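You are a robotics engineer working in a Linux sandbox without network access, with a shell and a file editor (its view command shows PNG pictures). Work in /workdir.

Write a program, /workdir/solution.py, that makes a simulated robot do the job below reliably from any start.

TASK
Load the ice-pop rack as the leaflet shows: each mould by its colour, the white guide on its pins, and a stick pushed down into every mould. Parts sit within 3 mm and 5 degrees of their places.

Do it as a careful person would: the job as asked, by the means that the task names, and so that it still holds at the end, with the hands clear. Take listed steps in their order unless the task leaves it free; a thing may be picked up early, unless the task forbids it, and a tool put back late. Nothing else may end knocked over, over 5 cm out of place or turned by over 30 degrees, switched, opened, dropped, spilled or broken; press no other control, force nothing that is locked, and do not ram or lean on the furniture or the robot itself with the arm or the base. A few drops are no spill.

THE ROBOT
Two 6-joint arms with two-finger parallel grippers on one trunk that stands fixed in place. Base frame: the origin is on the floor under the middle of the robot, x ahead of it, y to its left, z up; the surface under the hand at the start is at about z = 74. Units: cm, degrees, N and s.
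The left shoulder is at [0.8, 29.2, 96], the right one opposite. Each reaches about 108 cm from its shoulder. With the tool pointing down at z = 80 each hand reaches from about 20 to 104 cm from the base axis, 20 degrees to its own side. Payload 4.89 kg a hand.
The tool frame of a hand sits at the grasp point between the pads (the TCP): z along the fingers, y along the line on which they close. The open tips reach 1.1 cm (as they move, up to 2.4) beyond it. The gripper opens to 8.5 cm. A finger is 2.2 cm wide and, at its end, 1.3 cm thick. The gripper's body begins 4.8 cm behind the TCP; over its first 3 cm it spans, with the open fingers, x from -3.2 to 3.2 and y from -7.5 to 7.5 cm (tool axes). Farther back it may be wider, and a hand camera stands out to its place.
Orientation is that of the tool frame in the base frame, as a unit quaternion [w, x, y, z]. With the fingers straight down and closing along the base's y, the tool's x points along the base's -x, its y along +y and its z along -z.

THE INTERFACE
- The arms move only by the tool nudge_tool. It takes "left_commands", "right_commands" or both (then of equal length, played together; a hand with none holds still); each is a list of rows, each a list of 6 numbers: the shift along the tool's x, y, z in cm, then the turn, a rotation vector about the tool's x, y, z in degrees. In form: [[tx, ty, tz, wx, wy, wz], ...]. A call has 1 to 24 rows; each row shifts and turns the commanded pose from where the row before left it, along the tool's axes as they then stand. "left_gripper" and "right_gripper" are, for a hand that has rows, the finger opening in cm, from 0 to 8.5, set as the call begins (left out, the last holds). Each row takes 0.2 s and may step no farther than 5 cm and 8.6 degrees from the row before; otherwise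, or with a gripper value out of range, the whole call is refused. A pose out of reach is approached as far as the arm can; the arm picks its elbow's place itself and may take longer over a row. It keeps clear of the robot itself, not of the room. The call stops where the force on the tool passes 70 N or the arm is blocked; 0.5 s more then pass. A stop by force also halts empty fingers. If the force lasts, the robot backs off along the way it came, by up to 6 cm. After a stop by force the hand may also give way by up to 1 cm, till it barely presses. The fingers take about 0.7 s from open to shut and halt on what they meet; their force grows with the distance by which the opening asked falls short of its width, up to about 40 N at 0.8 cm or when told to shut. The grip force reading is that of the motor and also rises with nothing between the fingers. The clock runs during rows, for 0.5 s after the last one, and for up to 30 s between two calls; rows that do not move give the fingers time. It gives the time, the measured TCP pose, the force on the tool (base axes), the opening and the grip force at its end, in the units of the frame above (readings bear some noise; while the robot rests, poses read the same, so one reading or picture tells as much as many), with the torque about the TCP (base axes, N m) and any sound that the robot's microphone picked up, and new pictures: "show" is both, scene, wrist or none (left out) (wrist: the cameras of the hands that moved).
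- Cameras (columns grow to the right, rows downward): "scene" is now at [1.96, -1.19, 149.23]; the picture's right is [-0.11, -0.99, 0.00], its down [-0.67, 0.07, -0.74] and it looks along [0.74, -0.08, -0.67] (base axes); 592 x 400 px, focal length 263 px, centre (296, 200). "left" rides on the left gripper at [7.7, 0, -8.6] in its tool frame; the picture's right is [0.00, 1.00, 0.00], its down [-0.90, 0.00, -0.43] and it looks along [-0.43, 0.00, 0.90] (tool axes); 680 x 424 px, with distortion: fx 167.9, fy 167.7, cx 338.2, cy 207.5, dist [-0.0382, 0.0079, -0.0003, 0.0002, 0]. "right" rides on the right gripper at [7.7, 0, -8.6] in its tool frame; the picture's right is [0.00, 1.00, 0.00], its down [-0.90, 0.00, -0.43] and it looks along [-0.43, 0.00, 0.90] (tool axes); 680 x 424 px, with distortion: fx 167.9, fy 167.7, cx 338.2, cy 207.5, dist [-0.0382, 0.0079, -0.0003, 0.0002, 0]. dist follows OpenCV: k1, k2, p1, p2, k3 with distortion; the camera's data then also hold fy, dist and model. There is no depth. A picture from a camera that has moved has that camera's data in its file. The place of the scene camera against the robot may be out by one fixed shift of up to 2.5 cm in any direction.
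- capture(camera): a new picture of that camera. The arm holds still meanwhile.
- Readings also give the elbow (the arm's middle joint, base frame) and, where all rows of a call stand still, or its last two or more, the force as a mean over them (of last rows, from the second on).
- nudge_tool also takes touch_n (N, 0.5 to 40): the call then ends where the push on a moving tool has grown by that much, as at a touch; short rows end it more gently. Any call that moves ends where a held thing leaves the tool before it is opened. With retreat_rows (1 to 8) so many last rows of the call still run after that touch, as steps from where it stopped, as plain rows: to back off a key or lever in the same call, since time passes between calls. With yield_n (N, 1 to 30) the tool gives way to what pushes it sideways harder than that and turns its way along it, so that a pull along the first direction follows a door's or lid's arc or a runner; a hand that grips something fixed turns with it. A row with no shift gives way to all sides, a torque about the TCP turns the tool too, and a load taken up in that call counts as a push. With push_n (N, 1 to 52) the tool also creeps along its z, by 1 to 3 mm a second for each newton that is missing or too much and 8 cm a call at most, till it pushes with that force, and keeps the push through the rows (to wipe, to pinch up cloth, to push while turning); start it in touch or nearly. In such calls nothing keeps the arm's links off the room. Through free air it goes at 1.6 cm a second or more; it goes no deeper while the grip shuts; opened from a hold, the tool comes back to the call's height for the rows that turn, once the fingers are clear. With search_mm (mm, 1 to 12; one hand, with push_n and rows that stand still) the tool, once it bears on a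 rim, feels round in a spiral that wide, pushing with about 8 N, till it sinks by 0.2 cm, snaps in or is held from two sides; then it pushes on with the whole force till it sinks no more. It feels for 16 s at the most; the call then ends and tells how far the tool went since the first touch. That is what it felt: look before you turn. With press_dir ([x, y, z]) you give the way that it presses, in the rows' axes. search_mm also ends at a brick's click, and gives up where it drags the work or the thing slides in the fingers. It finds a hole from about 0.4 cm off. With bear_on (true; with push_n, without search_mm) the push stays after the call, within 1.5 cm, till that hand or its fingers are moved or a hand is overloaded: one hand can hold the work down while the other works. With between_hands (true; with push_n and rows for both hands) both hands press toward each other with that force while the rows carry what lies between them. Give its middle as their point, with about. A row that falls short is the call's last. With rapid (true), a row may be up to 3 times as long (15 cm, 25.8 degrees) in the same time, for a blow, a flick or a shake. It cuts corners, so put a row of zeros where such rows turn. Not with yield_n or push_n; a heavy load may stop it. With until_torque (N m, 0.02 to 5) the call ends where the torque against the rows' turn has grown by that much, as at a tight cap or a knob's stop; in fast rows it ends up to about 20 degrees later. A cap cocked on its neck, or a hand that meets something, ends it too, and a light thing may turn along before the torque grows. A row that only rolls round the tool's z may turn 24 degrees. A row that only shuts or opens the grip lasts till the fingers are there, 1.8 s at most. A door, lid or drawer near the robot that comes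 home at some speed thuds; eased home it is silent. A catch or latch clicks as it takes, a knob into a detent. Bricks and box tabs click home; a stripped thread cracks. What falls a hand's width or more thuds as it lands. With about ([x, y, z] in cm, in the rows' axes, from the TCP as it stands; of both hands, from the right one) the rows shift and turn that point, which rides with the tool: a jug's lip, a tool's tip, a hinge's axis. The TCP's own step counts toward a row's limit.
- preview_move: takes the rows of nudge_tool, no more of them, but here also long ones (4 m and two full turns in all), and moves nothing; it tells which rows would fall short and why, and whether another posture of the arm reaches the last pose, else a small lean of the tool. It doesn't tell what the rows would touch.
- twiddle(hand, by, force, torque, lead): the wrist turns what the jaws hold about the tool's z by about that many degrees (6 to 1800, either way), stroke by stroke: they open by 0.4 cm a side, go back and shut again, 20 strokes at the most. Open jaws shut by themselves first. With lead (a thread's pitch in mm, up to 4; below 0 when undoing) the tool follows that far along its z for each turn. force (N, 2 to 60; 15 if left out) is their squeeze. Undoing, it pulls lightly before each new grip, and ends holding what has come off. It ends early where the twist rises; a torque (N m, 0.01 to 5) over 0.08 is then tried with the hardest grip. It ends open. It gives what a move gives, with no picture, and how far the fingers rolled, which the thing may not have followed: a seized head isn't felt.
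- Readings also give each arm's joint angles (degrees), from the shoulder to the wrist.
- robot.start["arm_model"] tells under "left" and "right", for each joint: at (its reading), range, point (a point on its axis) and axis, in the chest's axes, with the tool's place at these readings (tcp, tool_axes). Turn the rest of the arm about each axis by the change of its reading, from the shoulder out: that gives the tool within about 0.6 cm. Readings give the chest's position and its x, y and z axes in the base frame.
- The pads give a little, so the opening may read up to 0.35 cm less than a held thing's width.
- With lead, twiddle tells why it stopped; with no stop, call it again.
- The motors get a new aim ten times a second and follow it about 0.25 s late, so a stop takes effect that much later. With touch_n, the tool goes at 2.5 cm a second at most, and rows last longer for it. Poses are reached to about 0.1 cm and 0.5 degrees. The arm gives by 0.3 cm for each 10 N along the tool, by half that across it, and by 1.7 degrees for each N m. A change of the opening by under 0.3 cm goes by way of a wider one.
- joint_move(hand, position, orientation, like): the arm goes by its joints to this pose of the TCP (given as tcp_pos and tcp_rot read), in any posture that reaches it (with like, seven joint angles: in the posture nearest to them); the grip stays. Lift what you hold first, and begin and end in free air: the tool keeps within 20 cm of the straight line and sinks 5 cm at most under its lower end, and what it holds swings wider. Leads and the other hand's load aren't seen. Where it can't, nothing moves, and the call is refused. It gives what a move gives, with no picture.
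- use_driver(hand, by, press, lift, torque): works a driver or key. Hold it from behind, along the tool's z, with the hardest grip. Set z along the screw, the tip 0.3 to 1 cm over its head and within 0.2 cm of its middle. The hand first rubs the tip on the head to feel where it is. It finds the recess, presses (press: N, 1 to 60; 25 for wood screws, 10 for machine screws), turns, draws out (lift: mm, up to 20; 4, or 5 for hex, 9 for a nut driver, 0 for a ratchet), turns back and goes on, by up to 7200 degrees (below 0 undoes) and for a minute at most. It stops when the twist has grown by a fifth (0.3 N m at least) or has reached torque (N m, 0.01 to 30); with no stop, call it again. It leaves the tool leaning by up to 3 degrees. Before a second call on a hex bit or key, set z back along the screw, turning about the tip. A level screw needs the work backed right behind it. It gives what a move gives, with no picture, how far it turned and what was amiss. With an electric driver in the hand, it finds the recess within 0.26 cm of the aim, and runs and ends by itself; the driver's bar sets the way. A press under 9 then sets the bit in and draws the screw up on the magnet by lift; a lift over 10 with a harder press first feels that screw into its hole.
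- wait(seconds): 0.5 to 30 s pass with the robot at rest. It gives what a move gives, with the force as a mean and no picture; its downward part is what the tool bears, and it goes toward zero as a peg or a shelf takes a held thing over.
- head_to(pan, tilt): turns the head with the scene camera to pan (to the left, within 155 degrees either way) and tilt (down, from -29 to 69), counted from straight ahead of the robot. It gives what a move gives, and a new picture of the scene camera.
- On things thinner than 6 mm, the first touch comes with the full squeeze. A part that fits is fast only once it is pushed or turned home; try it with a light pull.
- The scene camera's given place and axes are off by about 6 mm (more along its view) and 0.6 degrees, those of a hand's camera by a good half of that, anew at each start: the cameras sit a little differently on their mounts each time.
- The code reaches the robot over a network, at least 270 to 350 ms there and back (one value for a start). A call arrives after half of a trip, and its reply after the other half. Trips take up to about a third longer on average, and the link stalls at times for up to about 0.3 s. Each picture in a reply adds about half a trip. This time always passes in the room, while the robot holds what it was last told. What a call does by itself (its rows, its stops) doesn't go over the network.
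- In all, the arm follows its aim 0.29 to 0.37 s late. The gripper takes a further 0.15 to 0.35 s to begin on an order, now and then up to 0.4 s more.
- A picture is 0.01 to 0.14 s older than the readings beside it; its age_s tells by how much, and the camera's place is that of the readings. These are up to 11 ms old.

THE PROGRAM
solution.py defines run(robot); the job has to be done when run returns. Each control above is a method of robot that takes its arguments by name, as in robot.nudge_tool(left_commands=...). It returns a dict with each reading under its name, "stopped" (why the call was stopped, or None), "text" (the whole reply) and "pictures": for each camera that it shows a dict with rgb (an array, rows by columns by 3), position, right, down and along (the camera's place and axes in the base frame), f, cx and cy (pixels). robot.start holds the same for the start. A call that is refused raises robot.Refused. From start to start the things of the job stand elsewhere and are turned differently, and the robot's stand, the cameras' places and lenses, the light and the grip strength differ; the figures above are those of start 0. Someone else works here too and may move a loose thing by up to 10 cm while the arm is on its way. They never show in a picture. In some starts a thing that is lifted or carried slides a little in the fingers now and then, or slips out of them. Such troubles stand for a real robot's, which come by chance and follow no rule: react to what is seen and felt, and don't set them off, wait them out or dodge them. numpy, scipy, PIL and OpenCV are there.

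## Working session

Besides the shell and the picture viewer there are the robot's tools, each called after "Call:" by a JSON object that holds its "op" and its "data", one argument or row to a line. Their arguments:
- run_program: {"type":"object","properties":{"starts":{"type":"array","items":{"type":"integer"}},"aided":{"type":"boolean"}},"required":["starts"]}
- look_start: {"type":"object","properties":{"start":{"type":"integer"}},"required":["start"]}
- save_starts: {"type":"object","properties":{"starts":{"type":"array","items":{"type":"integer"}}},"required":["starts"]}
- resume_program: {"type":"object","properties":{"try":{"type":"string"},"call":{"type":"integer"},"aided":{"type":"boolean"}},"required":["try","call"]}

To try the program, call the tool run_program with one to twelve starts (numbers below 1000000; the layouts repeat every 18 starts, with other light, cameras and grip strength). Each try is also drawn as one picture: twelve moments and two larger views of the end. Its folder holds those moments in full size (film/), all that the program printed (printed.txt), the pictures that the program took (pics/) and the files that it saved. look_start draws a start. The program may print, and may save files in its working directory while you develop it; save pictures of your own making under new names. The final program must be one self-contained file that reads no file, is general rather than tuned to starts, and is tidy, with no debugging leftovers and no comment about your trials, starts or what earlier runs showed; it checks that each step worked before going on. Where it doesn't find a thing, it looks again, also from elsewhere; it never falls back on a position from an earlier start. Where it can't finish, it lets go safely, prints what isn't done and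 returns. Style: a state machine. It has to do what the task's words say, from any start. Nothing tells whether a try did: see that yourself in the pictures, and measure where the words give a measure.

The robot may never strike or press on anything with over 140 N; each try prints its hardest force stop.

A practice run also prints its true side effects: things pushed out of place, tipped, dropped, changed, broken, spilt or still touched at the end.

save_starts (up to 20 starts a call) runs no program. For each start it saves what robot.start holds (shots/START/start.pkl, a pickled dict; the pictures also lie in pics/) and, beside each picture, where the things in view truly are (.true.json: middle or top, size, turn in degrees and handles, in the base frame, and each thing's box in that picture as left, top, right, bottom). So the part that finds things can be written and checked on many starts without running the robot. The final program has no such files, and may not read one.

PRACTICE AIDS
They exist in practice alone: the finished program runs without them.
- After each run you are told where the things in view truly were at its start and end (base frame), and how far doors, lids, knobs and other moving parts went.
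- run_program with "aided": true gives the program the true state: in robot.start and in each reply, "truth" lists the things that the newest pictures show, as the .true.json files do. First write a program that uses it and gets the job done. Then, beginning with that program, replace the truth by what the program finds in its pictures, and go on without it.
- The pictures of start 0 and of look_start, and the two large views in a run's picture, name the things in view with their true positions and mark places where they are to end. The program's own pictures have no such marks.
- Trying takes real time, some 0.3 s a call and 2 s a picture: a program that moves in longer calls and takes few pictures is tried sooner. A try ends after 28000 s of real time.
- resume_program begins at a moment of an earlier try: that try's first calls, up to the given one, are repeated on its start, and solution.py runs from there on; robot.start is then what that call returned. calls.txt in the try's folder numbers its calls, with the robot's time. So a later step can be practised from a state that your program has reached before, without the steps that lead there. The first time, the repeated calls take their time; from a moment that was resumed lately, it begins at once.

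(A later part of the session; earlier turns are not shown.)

```bash
cd /workdir; cut -c7- runs/004*/printed.txt | sed 's/  */ /g; s/None//'
```

```text
[ 76. -15. 100.] d [28.6 14.91 -0.39] err [ 0.02 -0.07 -0.08] [0. 0.11 0. ]  2.8 [0.4, 0.0, -0.5]
[ 76. -15. 100.] d [0. 0. 0.] err [ 0. -0.11 -0.04] [0. 0. 0.]  3.9 [0.1, 0.0, 0.5]
[ 76. -15. 100.] d [0. 0. 0.] err [ 0. -0.11 -0.05] [0. 0. 0.]  5.0 [-1.3, -0.3, 0.4]
[ 76. -15. 100.] d [0. 0. 0.] err [ 0. -0.11 -0.05] [0. 0. 0.]  6.0 [0.2, -1.4, 0.4]
0.0, 1.0, 0.0]
[ 76.05 -15. 100. ] d [0.05 0. 0. ] err [-0.05 -0.11 -0.05] [0. 0. 0.]  7.2 [0.1, -0.3, -0.5]
[ 76.1 -15. 100. ] d [0.05 0. 0. ] err [0. 0.01 0.06] [0. 0. 0.]  8.2 [1.1, -0.5, 0.2]
[ 76.15 -15. 100. ] d [0.05 0. 0. ] err [ 0.05 -0.02 0.06] [0. 0. 0.]  9.3 [0.8, -0.4, -1.3]
[ 76.2 -15. 100. ] d [0.05 0. 0. ] err [-0.01 -0.02 0.06] [0. 0. 0.]  10.4 [0.7, -0.3, -0.7]
[ 76.3 -15. 100. ] d [0.1 0. 0. ] err [-0.01 0. 0.05] [0. 0. 0.]  11.5 [-1.1, 0.1, -0.7]
[ 76.4 -15. 100. ] d [0.1 0. 0. ] err [ 0.1 -0.02 -0.05] [0. 0. 0.]  12.6 [-0.2, 0.3, 1.1]
[ 76.5 -15. 100. ] d [0.1 0. 0. ] err [ 0.11 0.09 -0.04] [0. 0. 0.]  13.7 [-0.2, -0.2, -0.9]
[ 76.4 -15. 100. ] d [-0.1 0. 0. ] err [ 0.09 -0.03 -0.03] [0. 0. 0.]  14.8 [0.3, -0.1, 0.9]
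[ 76.3 -15. 100. ] d [-0.1 0. 0. ] err [ 0.08 0.08 -0.01] [0. 0. 0.]  15.9 [-0.2, 0.2, 0.4]
[ 76.2 -15. 100. ] d [-0.1 0. 0. ] err [ 0.05 -0.03 -0.01] [0. 0. 0.]  17.0 [-0.5, 0.3, -0.2]
[ 76.1 -15. 100. ] d [-0.1 0. 0. ] err [ 0.07 -0.02 -0.02] [0. 0. 0.]  18.1 [-0.5, -0.5, -0.7]
[ 76. -15. 100.] d [-0.1 0. 0. ] err [ 0.07 -0.1 0.08] [0. 0. 0.]  19.2 [1.2, -0.5, -0.3]
[ 75.9 -15. 100. ] d [-0.1 0. 0. ] err [-0.01 -0.1 0.01] [0. 0. 0.]  20.3 [0.5, 0.4, -0.2]
[ 76.2 -15. 100. ] d [0.3 0. 0. ] err [-0.01 0. 0. ] [0. 0. 0.]  21.4 [0.0, 0.5, 0.1]
[ 75.9 -15. 100. ] d [-0.3 0. 0. ] err [0. 0.01 0.1 ] [0. 0. 0.]  22.4 [0.3, 0.1, 0.2]
[ 76.2 -15. 100. ] d [0.3 0. 0. ] err [-0.01 0.1 0.02] [0. 0. 0.]  23.5 [0.3, 0.1, 0.0]
[ 77.2 -15. 100. ] d [1. 0. 0.] err [-0.1 0.16 0.03] [0. 0. 0.]  24.6 [-0.1, -0.7, -0.1]
[ 76.2 -15. 100. ] d [-1. 0. 0.] err [-0.05 0.17 -0.09] [0. 0. 0.]  25.7 [-0.1, -0.7, 0.1]
[ 76.2 -14.95 100. ] d [0. 0.05 0. ] err [-0.03 0.12 -0.08] [0. 0. 0.]  26.8 [-0.2, -0.1, 0.3]
[ 76.2 -14.9 100. ] d [0. 0.05 0. ] err [-0.04 0.08 0.06] [0. 0. 0.]  27.9 [-0.3, 0.3, -0.1]
[ 76.2 -14.85 100. ] d [0. 0.05 0. ] err [ 0.05 0.02 -0.04] [0. 0. 0.]  29.0 [-0.5, -0.5, 0.1]
[ 76.2 -14.8 100. ] d [0. 0.05 0. ] err [ 0.16 -0.01 0.08] [0. 0. 0.]  30.1 [-0.4, 0.8, 0.3]
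[ 76.2 -14.7 100. ] d [0. 0.1 0. ] err [ 0.17 -0.02 0.08] [0. 0. 0.]  31.2 [0.5, 0.1, -0.4]
[ 76.2 -14.6 100. ] d [0. 0.1 0. ] err [0.08 0.1 0.07] [0. 0. 0.]  32.3 [0.5, -0.3, 0.1]
[ 76.2 -14.5 100. ] d [0. 0.1 0. ] err [0.06 0.11 0.07] [0. 0. 0.]  33.4 [-0.3, -0.4, -0.3]
[ 76.2 -14.6 100. ] d [ 0. -0.1 0. ] err [0.06 0.13 0.05] [0. 0. 0.]  34.5 [0.7, 0.2, 0.1]
[ 76.2 -14.7 100. ] d [ 0. -0.1 0. ] err [0.06 0.1 0.05] [0. 0. 0.]  35.6 [0.8, 0.0, 0.4]
[ 76.2 -14.8 100. ] d [ 0. -0.1 0. ] err [0.05 0.1 0.08] [0. 0. 0.]  36.7 [0.6, 0.3, 0.0]
[ 76.2 -14.9 100. ] d [ 0. -0.1 0. ] err [0.05 0.11 0.07] [0. 0. 0.]  37.8 [0.3, -0.7, 0.9]
[ 76.2 -15. 100. ] d [ 0. -0.1 0. ] err [0.04 0.09 0.08] [0. 0. 0.]  38.9 [-0.4, -0.1, -0.3]
[ 76.2 -15.1 100. ] d [ 0. -0.1 0. ] err [0.14 0.09 0.09] [0. 0. 0.]  40.0 [-0.1, -0.3, 0.0]
[ 76.2 -14.8 100. ] d [0. 0.3 0. ] err [0.13 0.06 0. ] [0. 0. 0.]  41.0 [0.2, 0.7, -0.3]
[ 76.2 -15.1 100. ] d [ 0. -0.3 0. ] err [ 0.11 -0.03 0.1 ] [0. 0. 0.]  42.1 [0.4, -0.4, 0.9]
[ 76.2 -14.8 100. ] d [0. 0.3 0. ] err [0.13 0.07 0.04] [0. 0. 0.]  43.2 [-1.0, -0.7, 0.7]
[ 76.2 -13.8 100. ] d [0. 1. 0.] err [0.18 0.03 0.01] [0. 0. 0.]  44.3 [0.0, 0.4, 0.4]
[ 76.2 -14.8 100. ] d [ 0. -1. 0.] err [0.23 0.01 0.04] [0.11 0. 0. ]  45.4 [-0.2, 0.3, 0.1]
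[ 76.2 -14.8 100.05] d [0. 0. 0.05] err [0.22 0.04 0.09] [0. 0. 0.]  46.5 [0.1, 0.6, -0.7]
[ 76.2 -14.8 100.1] d [0. 0. 0.05] err [0.09 0.04 0.06] [0. 0. 0.]  47.6 [0.2, 0.5, 1.3]
[ 76.2 -14.8 100.15] d [0. 0. 0.05] err [ 0.12 -0.07 0.09] [0. 0. 0.]  48.7 [-0.5, -0.8, 0.3]
[ 76.2 -14.8 100.2] d [0. 0. 0.05] err [ 0.12 -0.05 0.02] [0. 0. 0.]  49.8 [-0.1, -0.1, 0.1]
[ 76.2 -14.8 100.3] d [0. 0. 0.1] err [ 0.02 -0.04 0.04] [0. 0. 0.]  50.9 [0.1, 0.0, -0.2]
[ 76.2 -14.8 100.4] d [0. 0. 0.1] err [0.03 0.08 0.03] [0. 0. 0.]  52.0 [0.3, 0.9, 0.6]
[ 76.2 -14.8 100.5] d [0. 0. 0.1] err [ 0.01 -0.03 0.03] [0. 0. 0.]  53.0 [-0.7, 0.3, -0.3]
[ 76.2 -14.8 100.4] d [ 0. 0. -0.1] err [0.02 0.06 0.05] [0. 0. 0.]  54.1 [0.3, -0.6, 0.0]
[ 76.2 -14.8 100.3] d [ 0. 0. -0.1] err [0.01 0.08 0.05] [0. 0. 0.]  55.2 [0.7, 0.4, 0.2]
[ 76.2 -14.8 100.2] d [ 0. 0. -0.1] err [0.02 0.07 0.06] [0. 0. 0.]  56.3 [0.2, 0.4, -0.4]
[ 76.2 -14.8 100.1] d [ 0. 0. -0.1] err [0.02 0.07 0.04] [0. 0. 0.]  57.4 [0.7, -0.1, 0.2]
[ 76.2 -14.8 100. ] d [ 0. 0. -0.1] err [0.03 0.07 0.14] [0. 0. 0.]  58.5 [0.4, -0.5, 0.6]
[ 76.2 -14.8 99.9] d [ 0. 0. -0.1] err [0.03 0.07 0.15] [0. 0. 0.]  59.6 [-0.4, 0.1, -0.6]
[ 76.2 -14.8 100.2] d [0. 0. 0.3] err [0.01 0.08 0.07] [0. 0. 0.]  60.7 [0.3, -0.1, 0.5]
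[ 76.2 -14.8 99.9] d [ 0. 0. -0.3] err [0.11 0.06 0.06] [0. 0. 0.]  61.8 [0.4, 0.7, 0.2]
[ 76.2 -14.8 100.2] d [0. 0. 0.3] err [0.12 0.1 0.06] [0. 0. 0.]  62.9 [0.9, 0.1, -0.4]
[ 76.2 -14.8 101.2] d [0. 0. 1.] err [ 0. 0.08 -0.05] [0. 0. 0.]  64.0 [-0.5, -0.4, -0.9]
[ 76.2 -14.8 100.2] d [ 0. 0. -1.] err [0.01 0.19 0.07] [0. 0. 0.]  65.0 [0.5, 0.4, 0.4]
[ 76.2 -14.8 92.2] d [ 0. 0. -8.] err [0.06 0.06 0.46] [0. 0. 0.]  66.3 [-0.7, -0.5, 0.9]
[ 76.2 -14.8 100.2] d [0. 0. 8.] err [0.16 0.18 0.16] [ 0. -0.11 0. ]  67.6 [0.4, 0.4, -0.2]
[ 81.2 -14.8 100.2] d [5. 0. 0.] err [-0.06 -0.01 0.31] [0. 0.11 0. ]  68.9 [0.0, 0.7, 0.1]
[ 81.2 -14.8 92.2] d [ 0. 0. -8.] err [-0.24 0.12 0.28] [0. 0. 0.]  70.2 [0.9, 0.8, 1.2]
[ 81.2 -14.8 100.2] d [0. 0. 8.] err [0.08 0.31 0.16] [0. 0. 0.]  71.5 [-0.1, 0.1, -0.3]
[ 76.2 -9.8 100.2] d [-5. 5. 0.] err [-0.09 0.15 -0.09] [-0.11 -0.11 0. ]  72.8 [0.2, -0.5, 0.0]
[ 76.2 -14.8 100.2] d [ 0. -5. 0.] err [-0.12 0.08 -0.15] [0.11 0. 0. ]  74.1 [-0.2, 0.1, -0.9]
[ 76.2 -14.8 92.2] d [ 0. 0. -8.] err [ 0.06 -0.02 -0.07] [0. 0. 0.]  76.0 [0.6, 0.3, -0.4]
[ 76.2 -14.8 100.2] d [0. 0. 8.] err [-0.06 -0.05 0.1 ] [0. 0. 0.]  77.8 [0.1, 0.9, -0.3]
[ 81.2 -14.8 100.2] d [5. 0. 0.] err [-0.01 -0.04 -0.1 ] [0. 0. 0.]  79.5 [-0.1, 0.3, 0.8]
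[ 81.2 -14.8 92.2] d [ 0. 0. -8.] err [ 0.07 -0.02 0.06] [0. 0. 0.]  81.4 [0.1, 0.1, 0.3]
[ 81.2 -14.8 100.2] d [0. 0. 8.] err [0.06 0.03 0.05] [0. 0. 0.]  83.3 [0.0, 0.3, -0.8]
[ 76.2 -9.8 100.2] d [-5. 5. 0.] err [0.14 0.06 0.04] [0. 0. 0.]  85.2 [0.4, -0.6, 0.4]
[ 76.2 -14.8 100.2] d [ 0. -5. 0.] err [0.1 0.13 0.04] [0. 0. 0.]  86.9 [-0.2, -0.1, -0.4]
[ 76.2 -14.8 92.2] d [ 0. 0. -8.] err [ 0.09 -0.02 0.09] [0. 0. 0.]  89.8 [-0.3, 0.0, 0.5]
[ 76.2 -14.8 100.2] d [0. 0. 8.] err [0.02 0.1 0.02] [0. 0. 0.]  92.7 [-0.6, -0.7, -0.3]
[ 81.2 -14.8 100.2] d [5. 0. 0.] err [ 0.11 -0.03 -0.12] [0. 0. 0.]  95.0 [-0.4, 0.1, -0.1]
[ 81.2 -14.8 92.2] d [ 0. 0. -8.] err [-0.02 0.06 0.14] [0. 0. 0.]  97.9 [0.1, -0.2, -0.5]
[ 81.2 -14.8 100.2] d [0. 0. 8.] err [0.02 0.02 0.14] [0. 0. 0.]  100.8 [-0.3, 0.0, 0.1]
[ 76.2 -9.8 100.2] d [-5. 5. 0.] err [-0.01 0.08 0.05] [0. 0. 0.]  103.7 [-0.3, 0.5, -0.1]
[ 76.2 -14.8 100.2] d [ 0. -5. 0.] err [ 0.14 -0.07 0. ] [0. 0. 0.]  106.0 [-0.4, -0.2, -0.3]
[ 76.2 -14.8 100.2] d [0. 0. 0.] err [ 0.13 -0.05 -0.01] [ 0. 0. -0.3]  107.0 [0.2, -0.3, -0.7]
[ 76.2 -14.8 100.2] d [0. 0. 0.] err [ 0.14 -0.16 0. ] [ 0. 0. -0.14]  108.1 [-0.1, 0.0, 0.4]
[ 76.2 -14.8 100.2] d [0. 0. 0.] err [ 0.03 -0.03 -0.01] [0. 0. 0.13]  109.2 [0.0, 0.3, -0.6]
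[ 76.2 -14.8 100.2] d [0. 0. 0.] err [ 0.03 -0.03 0. ] [ 0. 0. -0.14]  110.3 [0.8, 0.3, 1.1]
[ 76.2 -14.8 100.2] d [0. 0. 0.] err [ 0.03 -0.03 0. ] [0. 0. 0.16]  111.4 [0.1, -0.1, -0.4]
[ 76.2 -14.8 100.2] d [0. 0. 0.] err [ 0.04 -0.05 0.1 ] [0. 0. 0.]  112.5 [0.8, -0.3, -0.4]
[ 76.2 -14.8 100.2] d [0. 0. 0.] err [ 0.03 -0.05 0.1 ] [0. 0. 0.3]  113.6 [-0.3, -0.9, 0.6]
[ 76.2 -14.8 100.2] d [0. 0. 0.] err [ 0.05 -0.04 0.02] [0. 0. 0.14]  114.7 [-0.8, 0.0, 0.7]
[ 76.2 -14.8 100.2] d [0. 0. 0.] err [ 0.05 -0.03 0.03] [0. 0.3 0. ]  115.8 [0.7, -0.2, -0.1]
[ 76.2 -14.8 100.2] d [0. 0. 0.] err [ 0.02 -0.03 0.02] [0. 0.14 0. ]  116.9 [-0.4, -0.1, 0.0]
[ 76.2 -14.8 100.2] d [0. 0. 0.] err [ 0.13 -0.04 0.01] [ 0. -0.13 0. ]  118.0 [0.0, 0.8, 0.7]
[ 76.2 -14.8 100.2] d [0. 0. 0.] err [ 0.1 -0.04 0.02] [0. 0.14 0. ]  119.1 [0.1, -0.3, -0.2]
[ 76.2 -14.8 100.2] d [0. 0. 0.] err [ 0.1 -0.03 0.02] [ 0. -0.16 0. ]  120.2 [0.0, -0.9, -0.4]
[ 76.2 -14.8 100.2] d [0. 0. 0.] err [ 0.04 -0.02 -0.04] [0. 0. 0.]  121.2 [-0.4, -0.4, 0.2]
[ 76.2 -14.8 100.2] d [0. 0. 0.] err [ 0.05 -0.02 -0.02] [0. 0.16 0. ]  122.3 [-0.8, 0.7, 0.3]
[ 76.2 -14.8 100.2] d [0. 0. 0.] err [ 0.06 -0.02 -0.01] [ 0. -0.14 0. ]  123.4 [0.4, -0.2, -0.6]
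[ 76.2 -14.8 100.2] d [0. 0. 0.] err [ 0.08 -0.06 -0.02] [0. 0.11 0. ]  125.1 [-0.1, 0.4, -0.2]
 0.1
[ 76.2 -14.8 100.2] d [0. 0. 0.] err [ 0.08 -0.06 -0.01] [0. 0.11 0. ]  127.0 [-0.2, -0.6, 0.5]
79 0.1
[ 76.2 -14.8 100.2] d [0. 0. 0.] err [ 0.08 -0.06 -0.02] [0. 0.11 0. ]  128.7 [0.4, 0.4, 0.7]
49 0.1
[ 76.2 -14.8 100.2] d [0. 0. 0.] err [ 0.08 -0.06 -0.02] [0. 0.11 0. ]  130.2 [1.0, 0.4, 0.0]
 0.1
[ 76.2 -14.8 100.2] d [0. 0. 0.] err [ 0.08 -0.06 -0.01] [0. 0.11 0. ]  131.9 [0.2, 0.1, 0.5]
79 0.0
[ 76.2 -14.8 100.2] d [0. 0. 0.] err [ 0.08 -0.06 -0.01] [0. 0.11 0. ]  133.4 [-0.4, -0.4, -0.6]
23.9
[ 76.2 -14.8 100.2] d [0. 0. 0.] err [ 0.08 -0.05 -0.01] [0. 0.11 0. ]  134.9 [0.2, -0.7, -0.8]
49 0.0
```

```bash
cd /workdir; cat > xlib.py <<'E'
import numpy as np, pickle, time
from scipy.spatial.transform import Rotation as Rot
np.set_printoptions(precision=2,suppress=True,linewidth=200)
def quat(q): return Rot.from_quat([q[1],q[2],q[3],q[0]]).as_matrix()
DOWN=np.diag([-1.,1,-1])
def rz(a): return Rot.from_euler('z',a,degrees=True).as_matrix()
def ori(yaw=0,tilt=0,roll=0):
    return rz(yaw)@Rot.from_euler('y',-tilt,degrees=True).as_matrix()@Rot.from_euler('x',roll,degrees=True).as_matrix()@DOWN
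class B:
    def __init__(s,robot):
        s.r=robot; s.last=robot.start; s.log=[]; s.cmd={h:s.pose(h) for h in ('left','right')}
    def pose(s,h): return np.array(s.last[h+'_tcp_pos']),quat(s.last[h+'_tcp_rot'])
    def move(s,h,p=None,R=None,show='none',step=4,z=2,tag='',g=None,**kw):
        p0,R0=s.cmd[h]; p=p0 if p is None else np.array(p,float); R=R0 if R is None else R
        rv=Rot.from_matrix(R0.T@R).as_rotvec()
        n=int(max(1,np.ceil(np.linalg.norm(p-p0)/step),np.ceil(np.degrees(np.linalg.norm(rv))/8)))
        rows=[]
        if g is not None: kw[h+'_gripper']=g
        for i in range(n):
            Ri=R0@Rot.from_rotvec(rv*i/n).as_matrix()
            rows.append(list(Ri.T@(p-p0)/n)+list(np.degrees(rv)/n))
        rows=[[float(x) for x in r] for r in rows]+[[0]*6]*z
        while rows:
            s.last=s.r.nudge_tool(**{h+'_commands':rows[:24]},show=show if len(rows)<=24 else 'none',**kw); rows=rows[24:]
            if s.last['stopped']: break
        p1,R1=s.pose(h); s.cmd[h]=(p,R)
        if s.last['stopped']: s.cmd[h]=(p1,R1)
        L=s.last; L['tag']=tag
        if tag or L['stopped']: print(len(s.log),tag,p,'err',p1-p,Rot.from_matrix(R1@R.T).as_rotvec(degrees=True),L['stopped'],L[h+'_contact_force'],L[h+'_wrist_torque'],L[h+'_opening'],L[h+'_gripper_force'],[l for l in L['text'].split('\n') if 'ound' in l or 'heard' in l])
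        s.log.append(s.last)
    def near(s,name,p):
        t=[t for t in s.last.get('truth',[]) if name in t['name']]
        if t:
            t=min(t,key=lambda t:np.linalg.norm(np.array(t['centre'])-p)); print('    truth',t['name'],t['centre'],t['yaw'],t['tilt'],t['foot_top_z'])
E
cat xlib.py > solution.py; cat >> solution.py <<'E'
def run(robot):
    b=B(robot); h='right'
    try: go(b,h)
    finally: pickle.dump(b.log,open('log.pkl','wb'))
def go(b,h):
    rack=np.array([64.7,-12.5,0]); Z=np.array([0,0,1.])
    b.move('left',[50,45,108],ori())
    for dx,dy,z,yaw,tilt in [(6,0,93,0,-15),(0,-4,90,80,0),(0,0,95,0,0),(0,4,90,-80,0),(-3,-12,90,0,15),(-3,12,90,0,15)]:
        b.move(h,rack+[dx,dy,z],ori(yaw,tilt),'wrist')
    for (x,y),(u,v),off in [((71.3,5.4),(2.75,3.4),(0,0)),((63.6,16.0),(8.25,-3.4),(0,.3)),((63.3,5.6),(-2.75,-3.4),(.4,0))]:
        b.move(h,[x,y,90],ori(-2),'wrist',g=3.6,tag='over')
        b.move(h,[x,y,83.5],step=2,show='wrist',tag='down')
        b.move(h,g=0,z=3,show='wrist',tag='shut'); b.near('mould',np.array([x,y,79]))
        b.move(h,[x,y,97],step=2,show='wrist',tag='lift'); b.near('mould',np.array([x,y,92]))
        q=rack+[v+off[0],u+off[1],0]
        b.move(h,q+97*Z,ori())
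        b.move(h,q+89.8*Z,show='wrist',tag='above'); b.near('mould',q+85*Z)
        b.move(h,q+84*Z,step=.5,touch_n=5,tag='in',show='wrist'); b.near('mould',q+80*Z)
        b.move(h,b.cmd[h][0]-1.5*Z,step=.15,touch_n=4,tag='seat',show='wrist'); b.near('mould',q+80*Z)
        b.move(h,g=3.6,z=3,tag='open')
        b.move(h,q+91*Z,show='wrist',tag='up'); b.near('mould',q+80*Z)
    g=np.array([85.8,-10.3,0])
    b.move(h,g+91*Z,ori(-3),g=6)
    b.move(h,g+83*Z,ori(-3),'wrist',tag='over guide')
    b.move(h,g+77.3*Z,step=1,tag='down',show='wrist')
    b.move(h,g=0,z=3,show='wrist',tag='shut'); b.near('guide',g)
    b.move(h,g+91*Z,step=2,show='wrist',tag='lift'); b.near('guide',g)
    b.move(h,rack+91*Z,ori())
    b.move(h,rack+89.6*Z,show='wrist',tag='above'); b.near('guide',g)
    b.move(h,rack+86*Z,step=.2,touch_n=6,show='wrist',tag='seat'); b.near('guide',g)
    b.move(h,g=6,z=3,tag='open')
    b.move(h,rack+94*Z,show='wrist',tag='up'); b.near('guide',g)
    for (x,y),(u,v),off in [((71.8,-29.8),(2.75,3.4),(0,0)),((71.4,-33.4),(8.25,-3.4),(0,.15)),((76.7,-30.6),(-2.75,-3.4),(.3,0))]:
        b.move(h,[x,y,101],ori(-6),g=1.6)
        b.move(h,[x,y,91],ori(-6),'wrist',tag='over')
        b.move(h,[x,y,86.3],step=2,show='wrist',tag='down')
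        b.move(h,g=0,z=3,show='wrist',tag='shut'); b.near('pop stick',np.array([x,y,80]))
        b.move(h,[x,y,102],step=2,show='wrist',tag='lift'); b.near('pop stick',np.array([x,y,96]))
        q=rack+[v+off[0],u+off[1],0]
        b.move(h,q+102*Z,ori())
        b.move(h,q+97.2*Z,show='wrist',tag='above'); b.near('pop stick',q+91*Z)
        b.move(h,q+93*Z,step=.25,touch_n=3,tag='in',show='wrist'); b.near('pop stick',q+88*Z)
        b.move(h,q+87.5*Z,step=.3,touch_n=5,tag='seat',show='wrist'); b.near('pop stick',q+85*Z)
        b.move(h,b.cmd[h][0]-1*Z,step=.1,touch_n=8,tag='more',show='wrist'); b.near('pop stick',q+85*Z)
        b.move(h,g=1.6,z=3,tag='open')
        b.move(h,q+101*Z,show='wrist',tag='up'); b.near('pop stick',q+85*Z)
    b.move(h,rack+[-12,0,95],ori(0,25),'both',g=8.5)
E
```

```text
(no output)
```

Call:
{"op": "run_program", "data": {
  "starts": [7],
  "aided": true
}}

```text
start 7: the program ran to its end; ended at 222 s after 85 calls; force stops 0; side effects: pop hibiscus on the floor; picture: runs/005_start7/film.png
truly, at the start (base frame, cm): ice-pop rack middle [64.7, -12.5, 79.9], turned -90.0 degrees; mamey mould middle [81.4, 10.2, 78.7], turned 170.0 degrees; mamey mould middle [63.6, 16.0, 79.2], turned -92.0 degrees; lime mould middle [71.3, 5.4, 79.2], turned -92.0 degrees; lime mould middle [64.1, 34.1, 78.7], turned -57.0 degrees; hibiscus mould middle [71.6, 15.8, 79.2], turned -92.0 degrees; hibiscus mould middle [63.3, 5.6, 79.2], turned -92.0 degrees; pineapple mould middle [88.8, 26.5, 78.7], turned 120.0 degrees; pineapple mould middle [63.4, 10.8, 79.2], turned -92.0 degrees; slotted stick guide middle [85.8, -10.3, 75.7], turned -93.0 degrees; ice-pop stick middle [71.8, -29.8, 80.4], turned -96.0 degrees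; ice-pop stick middle [76.7, -30.6, 80.4], turned -96.0 degrees; ice-pop stick middle [71.4, -33.4, 80.4], turned -96.0 degrees; ice-pop stick middle [76.3, -34.2, 80.4], turned -96.0 degrees; ice-pop stick middle [71.0, -37.0, 80.4], turned -96.0 degrees; ice-pop stick middle [75.9, -37.7, 80.4], turned -96.0 degrees
truly, at the end (base frame, cm): ice-pop rack middle [64.7, -12.5, 79.9], turned -90.0 degrees; mamey mould middle [81.4, 10.2, 78.7], turned 170.0 degrees; mamey mould middle [61.4, -4.2, 79.4], turned -90.0 degrees; lime mould middle [68.0, -9.8, 79.4], turned -90.0 degrees; lime mould middle [64.1, 34.1, 78.7], turned -57.0 degrees; hibiscus mould middle [71.6, 15.8, 79.2], turned -92.0 degrees; hibiscus mould middle [43.5, -15.0, 2.4], turned -90.0 degrees; pineapple mould middle [88.8, 26.5, 78.7], turned 120.0 degrees; pineapple mould middle [63.4, 10.8, 79.2], turned -92.0 degrees; slotted stick guide middle [64.8, -12.5, 85.9], turned -90.0 degrees; ice-pop stick middle [68.1, -9.8, 83.7], turned -90.0 degrees; ice-pop stick middle [61.1, -15.2, 80.4], turned -91.0 degrees; ice-pop stick middle [61.3, -4.2, 83.7], turned -90.0 degrees; ice-pop stick middle [76.3, -34.1, 80.4], turned -96.0 degrees; ice-pop stick middle [71.0, -37.1, 80.4], turned -96.0 degrees; ice-pop stick middle [75.9, -37.6, 80.4], turned -96.0 degrees
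as was asked; the commanded pose now lies on the row's line, as far along as the tool got [1.1, 0.6, 1.2] [-0.02, -0.05, -0.03] 0.2 19.7 []
    truth ice-pop stick [61.2, -4.2, 83.7] -90.0 1 [78.0, 89.4]
69 open [61.39 -4.18 89.53] err [-0.11  0.01 -0.02] [0. 0. 0.] None [0.6, -0.2, -0.5] [0.01, 0.0, 0.0] 1.61 0.0 []
70 up [ 61.3  -4.1 101. ] err [-0.05 -0.05 -0.1 ] [ 0.23  0.23 -0.  ] None [0.1, 0.4, -0.2] [0.0, 0.03, 0.01] 1.61 0.1 []
    truth ice-pop stick [61.3, -4.2, 83.7] -90.0 0 [78.0, 89.4]
72 over [ 76.7 -30.6  91. ] err [-0.16  0.04 -0.13] [0.36 0.21 0.04] None [-0.4, 0.5, 0.5] [-0.01, 0.02, 0.0] 1.61 0.1 []
73 down [ 76.7 -30.6  86.3] err [-0.18  0.03 -0.13] [0.36 0.21 0.04] None [0.5, -0.3, -0.1] [0.05, 0.03, -0.02] 1.61 0.0 []
74 shut [ 76.7 -30.6  86.3] err [-0.18  0.03 -0.12] [0.36 0.21 0.04] None [0.0, 0.6, -0.9] [0.03, -0.03, 0.02] 0.2 20.1 []
    truth ice-pop stick [76.7, -30.5, 80.4] -96.0 0 [74.7, 86.1]
75 lift [ 76.7 -30.6 102. ] err [-0.11  0.04 -0.16] [0.36 0.21 0.04] None [0.0, 0.7, 0.4] [0.01, -0.02, -0.02] 0.2 20.1 []
    truth ice-pop stick [76.8, -30.5, 96.0] -96.0 0 [90.3, 101.7]
77 above [ 61.6  -15.25  97.2 ] err [ 0.03 -0.09 -0.07] [ 0.11  0.11 -0.11] None [0.5, 0.2, -0.6] [0.01, 0.0, 0.01] 0.2 19.9 []
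    truth ice-pop stick [61.8, -15.3, 91.4] -90.0 0 [85.7, 97.1]
78 in [ 61.6  -15.25  93.  ] err [-0.04  0.01  3.18] [ 0.11  0.23 -0.11] stopped in row 6 (right hand): the force on the tool changed by as much as was asked; the commanded pose now lies on the row's line, as far along as the tool got [0.5, -0.6, 0.5] [-0.03, 0.04, 0.0] 0.2 20.2 []
    truth ice-pop stick [61.7, -15.2, 90.4] -90.0 0 [84.7, 96.1]
79 seat [ 61.6  -15.25  87.5 ] err [-0.25  0.08  0.03] [0.   0.34 0.  ] None [-6.7, -0.1, 2.7] [0.02, 0.21, 0.0] 0.2 20.3 []
    truth ice-pop stick [61.3, -15.2, 81.8] -90.0 3 [76.0, 87.5]
80 more [ 61.6  -15.25  86.5 ] err [-0.3   0.05  0.71] [0. 0. 0.] stopped in row 9 (right hand): the force on the tool changed by as much as was asked; the commanded pose now lies on the row's line, as far along as the tool got [-4.4, 0.4, 1.5] [0.02, 0.07, 0.02] 0.2 20.1 []
    truth ice-pop stick [61.3, -15.2, 81.4] -90.0 3 [75.7, 87.1]
81 open [ 61.3  -15.2   87.21] err [0.23 0.01 0.03] [0. 0. 0.] None [-0.5, -0.2, 0.8] [0.01, -0.01, -0.02] 1.59 0.3 []
82 up [ 61.6  -15.25 101.  ] err [ 0.12 -0.18  0.18] [0. 0. 0.] None [0.2, 0.4, -0.2] [0.01, 0.01, 0.0] 1.59 0.0 []
    truth ice-pop stick [61.1, -15.2, 80.4] -91.0 4 [74.7, 86.1]
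```

```bash
cd /workdir; cat runs/005*/printed.txt | sed 's/  */ /g; s/None//; s/\[\]//'
```

```text
7 over [71.3 5.4 90. ] err [-0.08 -0.27 -0.09] [-0.11 0. 0.05]  [1.0, 0.0, -0.2] [0.02, 0.02, 0.02] 3.62 0.0 
8 down [71.3 5.4 83.5] err [-0.05 -0.18 -0.08] [-0.11 0. 0.05]  [-0.2, 0.2, 0.0] [0.0, -0.03, -0.03] 3.62 0.1 
9 shut [71.3 5.4 83.5] err [-0.05 -0.18 -0.09] [-0.11 0. 0.05]  [0.3, 0.7, 1.0] [0.01, 0.02, 0.02] 2.34 26.1 
 truth lime mould [71.3, 5.2, 79.3] -92.0 0 [74.5, 84.0]
10 lift [71.3 5.4 97. ] err [-0.22 0.03 -0.08] [-0.11 0. 0.05]  [0.3, 0.0, -0.7] [-0.01, 0.04, 0.03] 2.34 25.5 
 truth lime mould [71.1, 5.4, 92.8] -92.0 0 [88.0, 97.5]
12 above [68.1 -9.75 89.8 ] err [-0.04 0.09 0.04] [ 0.11 -0.11 0.11]  [0.2, 1.3, -1.3] [-0.01, -0.02, 0.01] 2.34 25.4 
 truth lime mould [68.1, -9.6, 85.7] -90.0 0 [80.9, 90.4]
13 in [68.1 -9.75 84. ] err [-0.12 -0.01 -0.04] [0.11 0. 0.11]  [-0.1, 0.1, -1.0] [-0.02, 0.0, 0.0] 2.34 25.5 
 truth lime mould [68.0, -9.8, 79.8] -90.0 0 [75.1, 84.6]
14 seat [68.1 -9.75 82.5 ] err [-0.1 -0.02 1.11] [0.11 0. 0.11] stopped in row 6 (right hand): the force on the tool changed by as much as was asked; the commanded pose now lies on the row's line, as far along as the tool got [0.8, 0.1, 0.5] [-0.02, 0.02, 0.0] 2.34 26.2 
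 truth lime mould [68.0, -9.8, 79.5] -90.0 0 [74.7, 84.2]
15 open [68. -9.77 83.61] err [-0.01 -0.05 0. ] [0. 0. 0.]  [0.0, 0.0, -0.3] [0.02, -0.03, 0.02] 3.57 0.0 
16 up [68.1 -9.75 91. ] err [ 0.02 -0.05 -0.17] [0. 0. 0.]  [-0.1, -0.2, 0.4] [0.02, 0.03, 0.0] 3.57 0.2 
 truth lime mould [68.0, -9.8, 79.4] -90.0 0 [74.7, 84.2]
17 over [63.6 16. 90. ] err [-0.24 0.14 -0.34] [0. 0. 0.17]  [-0.3, -0.4, 0.1] [-0.01, 0.03, 0.0] 3.57 0.1 
18 down [63.6 16. 83.5] err [-0.14 0.05 -0.19] [0. 0. 0.17]  [0.3, 0.2, 0.2] [-0.02, 0.04, -0.01] 3.57 0.1 
19 shut [63.6 16. 83.5] err [-0.15 0.04 -0.17] [0. 0. 0.17]  [-1.1, 0.5, 0.3] [-0.01, -0.01, 0.01] 2.33 26.0 
 truth mamey mould [63.6, 16.0, 79.3] -92.0 0 [74.5, 84.0]
20 lift [63.6 16. 97. ] err [-0.02 0.1 -0.02] [0. 0. 0.17]  [0.0, -0.4, -0.2] [-0.04, -0.05, -0.03] 2.33 25.8 
 truth mamey mould [63.7, 16.1, 92.9] -92.0 0 [88.2, 97.7]
22 above [61.3 -3.95 89.8 ] err [0.01 0.12 0.13] [-0.23 0.34 0. ]  [-0.4, -0.3, -1.1] [0.0, 0.0, -0.05] 2.33 25.6 
 truth mamey mould [61.4, -3.8, 85.9] -90.0 0 [81.1, 90.6]
23 in [61.3 -3.95 84. ] err [0.02 0.08 4.83] [-0.23 0.23 0. ] stopped in row 5 (right hand): the force on the tool changed by as much as was asked; the commanded pose now lies on the row's line, as far along as the tool got [-0.4, -0.5, 1.1] [0.06, -0.05, 0.0] 2.33 25.8 
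 truth mamey mould [61.4, -3.9, 84.8] -90.0 0 [80.0, 89.5]
24 seat [61.32 -3.87 87.33] err [ 0. -0.05 1.49] [ 0.34 -0.11 0.11] stopped in row 3 (right hand): the force on the tool changed by as much as was asked; the commanded pose now lies on the row's line, as far along as the tool got [0.1, -0.2, 0.0] [0.03, 0.02, -0.01] 2.33 26.2 
 truth mamey mould [61.4, -3.9, 84.8] -90.0 0 [80.0, 89.5]
25 open [61.32 -3.92 88.82] err [ 0.01 -0.08 0.01] [0. 0. 0.]  [0.1, -0.5, -0.3] [0.01, -0.01, 0.0] 3.57 0.2 
26 up [61.3 -3.95 91. ] err [-0.08 -0.04 -0.06] [0. 0. 0.]  [-0.1, 0.5, -0.3] [0.0, 0.01, 0.03] 3.57 0.1 
 truth mamey mould [61.4, -4.2, 79.4] -90.0 0 [74.7, 84.2]
27 over [63.3 5.6 90. ] err [-0.07 -0.01 -0.16] [-0.23 0.12 -0.18]  [0.0, 0.2, 0.5] [0.01, 0.0, -0.01] 3.57 0.0 
28 down [63.3 5.6 83.5] err [-0.03 -0.07 -0.11] [-0.23 0. -0.18]  [-0.1, 0.0, 0.7] [0.04, -0.01, 0.01] 3.57 0.0 
29 shut [63.3 5.6 83.5] err [-0.03 -0.06 -0.1 ] [-0.23 0. -0.18]  [1.8, -0.1, -0.6] [0.01, 0.01, 0.02] 2.3 25.7 
 truth hibiscus mould [63.3, 5.5, 79.3] -92.0 0 [74.5, 84.0]
30 lift [63.3 5.6 97. ] err [ 0.02 0.04 -0.05] [-0.23 0. -0.18]  [-0.5, 0.4, -1.6] [-0.02, -0.05, -0.02] 2.3 26.1 
 truth hibiscus mould [63.3, 5.6, 92.8] -92.0 0 [88.0, 97.5]
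32 above [ 61.7 -15.25 89.8 ] err [-0.07 0.17 0.2 ] [-0.34 -0.23 -0.34]  [0.0, 0.6, -0.8] [-0.03, 0.0, 0.0] 2.3 25.6 
 truth hibiscus mould [61.7, -15.1, 85.8] -90.0 0 [81.1, 90.6]
33 in [ 61.7 -15.25 84. ] err [0. 0.04 4.9 ] [-0.34 -0.34 -0.34] stopped in row 5 (right hand): the force on the tool changed by as much as was asked; the commanded pose now lies on the row's line, as far along as the tool got [0.2, 0.6, 1.0] [0.0, -0.04, 0.01] 2.3 25.5 
 truth hibiscus mould [61.7, -15.2, 84.7] -90.0 0 [80.0, 89.5]
34 seat [ 61.7 -15.21 87.4 ] err [-0.02 -0.05 1.5 ] [ 0.11 -0. 0. ] stopped in row 3 (right hand): the force on the tool changed by as much as was asked; the commanded pose now lies on the row's line, as far along as the tool got [-0.3, 0.8, 0.9] [0.06, -0.03, 0.03] 2.3 25.6 
 truth hibiscus mould [61.7, -15.3, 84.7] -90.0 0 [80.0, 89.5]
35 open [ 61.68 -15.26 88.9 ] err [0. 0. 0.] [-0.11 0.11 -0. ]  [-0.1, 0.3, -0.1] [0.04, 0.02, 0.03] 3.66 0.1 ['heard: thud, thud, thud']
36 up [ 61.7 -15.25 91. ] err [ 0.09 -0.02 -0.02] [-0.11 0.11 -0. ]  [-0.4, -1.0, 0.1] [-0.04, 0.0, 0.01] 3.66 0.0 
 truth lime mould [68.0, -9.8, 79.4] -90.0 0 [74.7, 84.2]
38 over guide [ 85.8 -10.3 83. ] err [-0.01 0.02 -0.23] [-0.11 0.12 0.14]  [-0.3, -0.6, 0.9] [0.0, -0.01, 0.05] 5.96 0.0 
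39 down [ 85.8 -10.3 77.3] err [-0.09 0.02 -0.12] [-0.11 0.12 0.14]  [0.4, 0.2, -0.3] [0.02, -0.02, -0.02] 5.96 0.0 
40 shut [ 85.8 -10.3 77.3] err [-0.09 0.01 -0.11] [-0.11 0.12 0.14]  [-0.3, -0.9, 1.0] [-0.08, -0.13, -0.05] 4.01 25.8 
 truth slotted stick guide [85.8, -10.3, 75.7] -93.0 0 [74.0, 77.4]
41 lift [ 85.8 -10.3 91. ] err [-0.12 -0.01 -0.18] [-0.11 0.12 0.14]  [-0.8, 0.6, -2.2] [-0.01, 0.0, 0.04] 4.01 25.6 
 truth slotted stick guide [85.8, -10.3, 89.3] -93.0 0 [87.6, 91.1]
43 above [ 64.7 -12.5 89.6] err [ 0.09 -0.18 -0.06] [0.11 0.11 0. ]  [0.2, 0.5, -1.1] [0.01, 0.0, 0.02] 4.01 26.1 
 truth slotted stick guide [64.9, -12.7, 88.1] -90.0 0 [86.3, 89.8]
44 seat [ 64.7 -12.5 86. ] err [-0.07 -0.01 1.41] [0. 0.11 0.23] stopped in row 14 (right hand): the force on the tool changed by as much as was asked; the commanded pose now lies on the row's line, as far along as the tool got [-0.2, 0.1, -2.1] [0.02, 0.03, -0.07] 4.01 26.1 
 truth slotted stick guide [64.7, -12.5, 85.9] -90.0 0 [84.2, 87.6]
45 open [ 64.63 -12.51 87.41] err [0. 0.01 0.01] [ 0.11 0. -0. ]  [-0.7, 0.3, 0.6] [0.03, 0.0, 0.02] 6.05 0.1 
46 up [ 64.7 -12.5 94. ] err [ 0.06 -0.08 -0.07] [ 0.11 0. -0. ]  [0.7, -0.3, -0.4] [0.02, -0.01, 0.0] 6.05 0.1 
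 truth slotted stick guide [64.7, -12.5, 85.9] -90.0 0 [84.2, 87.6]
48 over [ 71.8 -29.8 91. ] err [ 0.11 -0.08 -0.03] [0.01 0.11 0.27]  [0.4, -0.7, -0.3] [0.02, 0.06, 0.01] 1.59 0.1 
49 down [ 71.8 -29.8 86.3] err [ 0.16 -0.08 -0.09] [0.01 0.11 0.27]  [-0.4, -0.5, -0.8] [0.02, 0.0, -0.02] 1.59 0.0 
50 shut [ 71.8 -29.8 86.3] err [ 0.16 -0.08 -0.08] [-0.11 0.12 -0.19]  [-0.1, -0.8, -0.1] [-0.01, 0.02, -0.04] 0.21 19.3 
 truth ice-pop stick [71.8, -29.9, 80.4] -96.0 0 [74.7, 86.1]
51 lift [ 71.8 -29.8 102. ] err [ 0.17 0.07 -0.04] [ 0.01 0.11 -0.19]  [-1.0, 0.8, 0.0] [-0.02, -0.01, 0.0] 0.21 19.3 
 truth ice-pop stick [71.8, -29.7, 96.1] -96.0 0 [90.4, 101.8]
53 above [68.1 -9.75 97.2 ] err [-0.05 0.04 0.03] [-0.23 0. -0.11]  [-0.4, -0.4, -0.5] [-0.04, 0.0, 0.01] 0.21 19.1 
 truth ice-pop stick [67.9, -9.7, 91.4] -90.0 0 [85.7, 97.1]
54 in [68.1 -9.75 93. ] err [ 0.1 -0.05 -0.08] [-0.23 0.11 -0.11]  [-0.3, 0.6, -0.4] [0.02, -0.06, -0.01] 0.21 19.6 
 truth ice-pop stick [68.0, -9.8, 87.1] -90.0 0 [81.4, 92.8]
55 seat [68.1 -9.75 87.5 ] err [ 0.06 -0.02 2.02] [-0.23 0. -0.11] stopped in row 14 (right hand): the force on the tool changed by as much as was asked; the commanded pose now lies on the row's line, as far along as the tool got [0.3, 0.0, 0.2] [0.02, 0.0, 0.02] 0.21 19.2 
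 truth ice-pop stick [68.0, -9.8, 83.7] -90.0 0 [78.0, 89.4]
56 more [68.16 -9.77 88.52] err [0. 0.05 1. ] [0. 0. 0.] stopped in row 6 (right hand): the force on the tool changed by as much as was asked; the commanded pose now lies on the row's line, as far along as the tool got [-0.2, 1.0, 0.7] [-0.02, 0.0, -0.01] 0.21 19.3 
 truth ice-pop stick [68.0, -9.8, 83.7] -90.0 0 [78.0, 89.4]
57 open [68.16 -9.72 89.52] err [-0.07 -0.02 0. ] [ 0. 0.11 -0. ]  [0.4, 0.5, 0.0] [-0.02, 0.0, 0.0] 1.59 0.0 
58 up [ 68.1 -9.75 101. ] err [ 0.11 -0.08 -0.07] [ 0. 0.11 -0. ]  [0.0, 0.2, -0.6] [-0.02, 0.01, 0.01] 1.59 0.0 
 truth ice-pop stick [68.0, -9.8, 83.7] -90.0 0 [78.0, 89.4]
60 over [ 71.4 -33.4 91. ] err [ 0.31 -0.16 -0.16] [0. 0. 0.04]  [-0.4, -0.1, -0.3] [0.01, 0.02, 0.0] 1.59 0.1 
61 down [ 71.4 -33.4 86.3] err [ 0.17 0.03 -0.08] [0. 0. 0.04]  [0.0, 0.7, -0.4] [-0.02, -0.03, -0.01] 1.59 0.1 
62 shut [ 71.4 -33.4 86.3] err [ 0.17 0. -0.07] [-0.23 0.01 0.04]  [0.0, -0.5, 0.0] [-0.08, 0.03, -0.02] 0.2 19.9 
 truth ice-pop stick [71.4, -33.4, 80.4] -96.0 1 [74.7, 86.1]
63 lift [ 71.4 -33.4 102. ] err [ 0.15 -0.04 -0.19] [0. 0. 0.04]  [0.5, 0.1, -0.7] [-0.05, 0.01, 0.0] 0.2 19.9 
 truth ice-pop stick [71.4, -33.4, 96.0] -96.0 0 [90.3, 101.7]
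65 above [61.3 -4.1 97.2] err [0.07 0.03 0.07] [0. 0.11 0.11]  [0.6, 0.0, -0.1] [-0.04, 0.03, 0.01] 0.2 19.4 
 truth ice-pop stick [61.2, -4.1, 91.4] -90.0 0 [85.7, 97.1]
66 in [61.3 -4.1 93. ] err [ 0.06 -0.07 -0.04] [0. 0. 0.11]  [0.9, 0.2, 0.4] [-0.03, -0.07, 0.01] 0.2 19.7 
 truth ice-pop stick [61.2, -4.2, 87.1] -90.0 1 [81.4, 92.8]
67 seat [61.3 -4.1 87.5] err [ 0.09 -0.08 2.03] [0. 0. 0.11] stopped in row 14 (right hand): the force on the tool changed by as much as was asked; the commanded pose now lies on the row's line, as far along as the tool got [1.7, 0.4, 1.8] [-0.02, -0.11, -0.01] 0.2 19.2 
 truth ice-pop stick [61.2, -4.2, 83.7] -90.0 1 [78.0, 89.4]
68 more [61.39 -4.18 88.53] err [0. 0. 1.] [0. 0. 0.] stopped in row 6 (right hand): the force on the tool changed by as much as was asked; the commanded pose now lies on the row's line, as far along as the tool got [1.1, 0.6, 1.2] [-0.02, -0.05, -0.03] 0.2 19.7 
 truth ice-pop stick [61.2, -4.2, 83.7] -90.0 1 [78.0, 89.4]
69 open [61.39 -4.18 89.53] err [-0.11 0.01 -0.02] [0. 0. 0.]  [0.6, -0.2, -0.5] [0.01, 0.0, 0.0] 1.61 0.0 
70 up [ 61.3 -4.1 101. ] err [-0.05 -0.05 -0.1 ] [ 0.23 0.23 -0. ]  [0.1, 0.4, -0.2] [0.0, 0.03, 0.01] 1.61 0.1 
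 truth ice-pop stick [61.3, -4.2, 83.7] -90.0 0 [78.0, 89.4]
72 over [ 76.7 -30.6 91. ] err [-0.16 0.04 -0.13] [0.36 0.21 0.04]  [-0.4, 0.5, 0.5] [-0.01, 0.02, 0.0] 1.61 0.1 
73 down [ 76.7 -30.6 86.3] err [-0.18 0.03 -0.13] [0.36 0.21 0.04]  [0.5, -0.3, -0.1] [0.05, 0.03, -0.02] 1.61 0.0 
74 shut [ 76.7 -30.6 86.3] err [-0.18 0.03 -0.12] [0.36 0.21 0.04]  [0.0, 0.6, -0.9] [0.03, -0.03, 0.02] 0.2 20.1 
 truth ice-pop stick [76.7, -30.5, 80.4] -96.0 0 [74.7, 86.1]
75 lift [ 76.7 -30.6 102. ] err [-0.11 0.04 -0.16] [0.36 0.21 0.04]  [0.0, 0.7, 0.4] [0.01, -0.02, -0.02] 0.2 20.1 
 truth ice-pop stick [76.8, -30.5, 96.0] -96.0 0 [90.3, 101.7]
77 above [ 61.6 -15.25 97.2 ] err [ 0.03 -0.09 -0.07] [ 0.11 0.11 -0.11]  [0.5, 0.2, -0.6] [0.01, 0.0, 0.01] 0.2 19.9 
 truth ice-pop stick [61.8, -15.3, 91.4] -90.0 0 [85.7, 97.1]
78 in [ 61.6 -15.25 93. ] err [-0.04 0.01 3.18] [ 0.11 0.23 -0.11] stopped in row 6 (right hand): the force on the tool changed by as much as was asked; the commanded pose now lies on the row's line, as far along as the tool got [0.5, -0.6, 0.5] [-0.03, 0.04, 0.0] 0.2 20.2 
 truth ice-pop stick [61.7, -15.2, 90.4] -90.0 0 [84.7, 96.1]
79 seat [ 61.6 -15.25 87.5 ] err [-0.25 0.08 0.03] [0. 0.34 0. ]  [-6.7, -0.1, 2.7] [0.02, 0.21, 0.0] 0.2 20.3 
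 truth ice-pop stick [61.3, -15.2, 81.8] -90.0 3 [76.0, 87.5]
80 more [ 61.6 -15.25 86.5 ] err [-0.3 0.05 0.71] [0. 0. 0.] stopped in row 9 (right hand): the force on the tool changed by as much as was asked; the commanded pose now lies on the row's line, as far along as the tool got [-4.4, 0.4, 1.5] [0.02, 0.07, 0.02] 0.2 20.1 
 truth ice-pop stick [61.3, -15.2, 81.4] -90.0 3 [75.7, 87.1]
81 open [ 61.3 -15.2 87.21] err [0.23 0.01 0.03] [0. 0. 0.]  [-0.5, -0.2, 0.8] [0.01, -0.01, -0.02] 1.59 0.3 
82 up [ 61.6 -15.25 101. ] err [ 0.12 -0.18 0.18] [0. 0. 0.]  [0.2, 0.4, -0.2] [0.01, 0.01, 0.0] 1.59 0.0 
 truth ice-pop stick [61.1, -15.2, 80.4] -91.0 4 [74.7, 86.1]
```

```bash
cd /workdir; cat > sh.py <<'E'
import sys,pickle,numpy as np
from PIL import Image,ImageDraw
# sh.py log out scale cols box idx...
L=pickle.load(open(sys.argv[1],'rb')); sc=float(sys.argv[3]); cols=int(sys.argv[4]); box=tuple(map(int,sys.argv[5].split(','))); ims=[]
for a in sys.argv[6:]:
    p=L[int(a)]['pictures']; p=p.get('right') or p.get('left') or p.get('scene')
    im=Image.fromarray(p['rgb']).crop(box); im=im.resize((int(im.width*sc),int(im.height*sc)),Image.BICUBIC); ImageDraw.Draw(im).text((4,4),a,fill=(0,0,255)); ims.append(im)
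w,h=ims[0].size
W=Image.new('RGB',(w*cols,h*((len(ims)+cols-1)//cols)))
for k,i in enumerate(ims): W.paste(i,((k%cols)*w,(k//cols)*h))
W.save(sys.argv[2])
E
python3 sh.py runs/005_start7/log.pkl /tmp/a.png 2.4 4 240,100,440,340 7 8 10 12 14 22 32 48 49 51 53 55; python3 sh.py runs/005_start7/log.pkl /tmp/b.png 1.3 2 0,0,680,424 38 41 43 46 82 83
```

```text
(no output)
```

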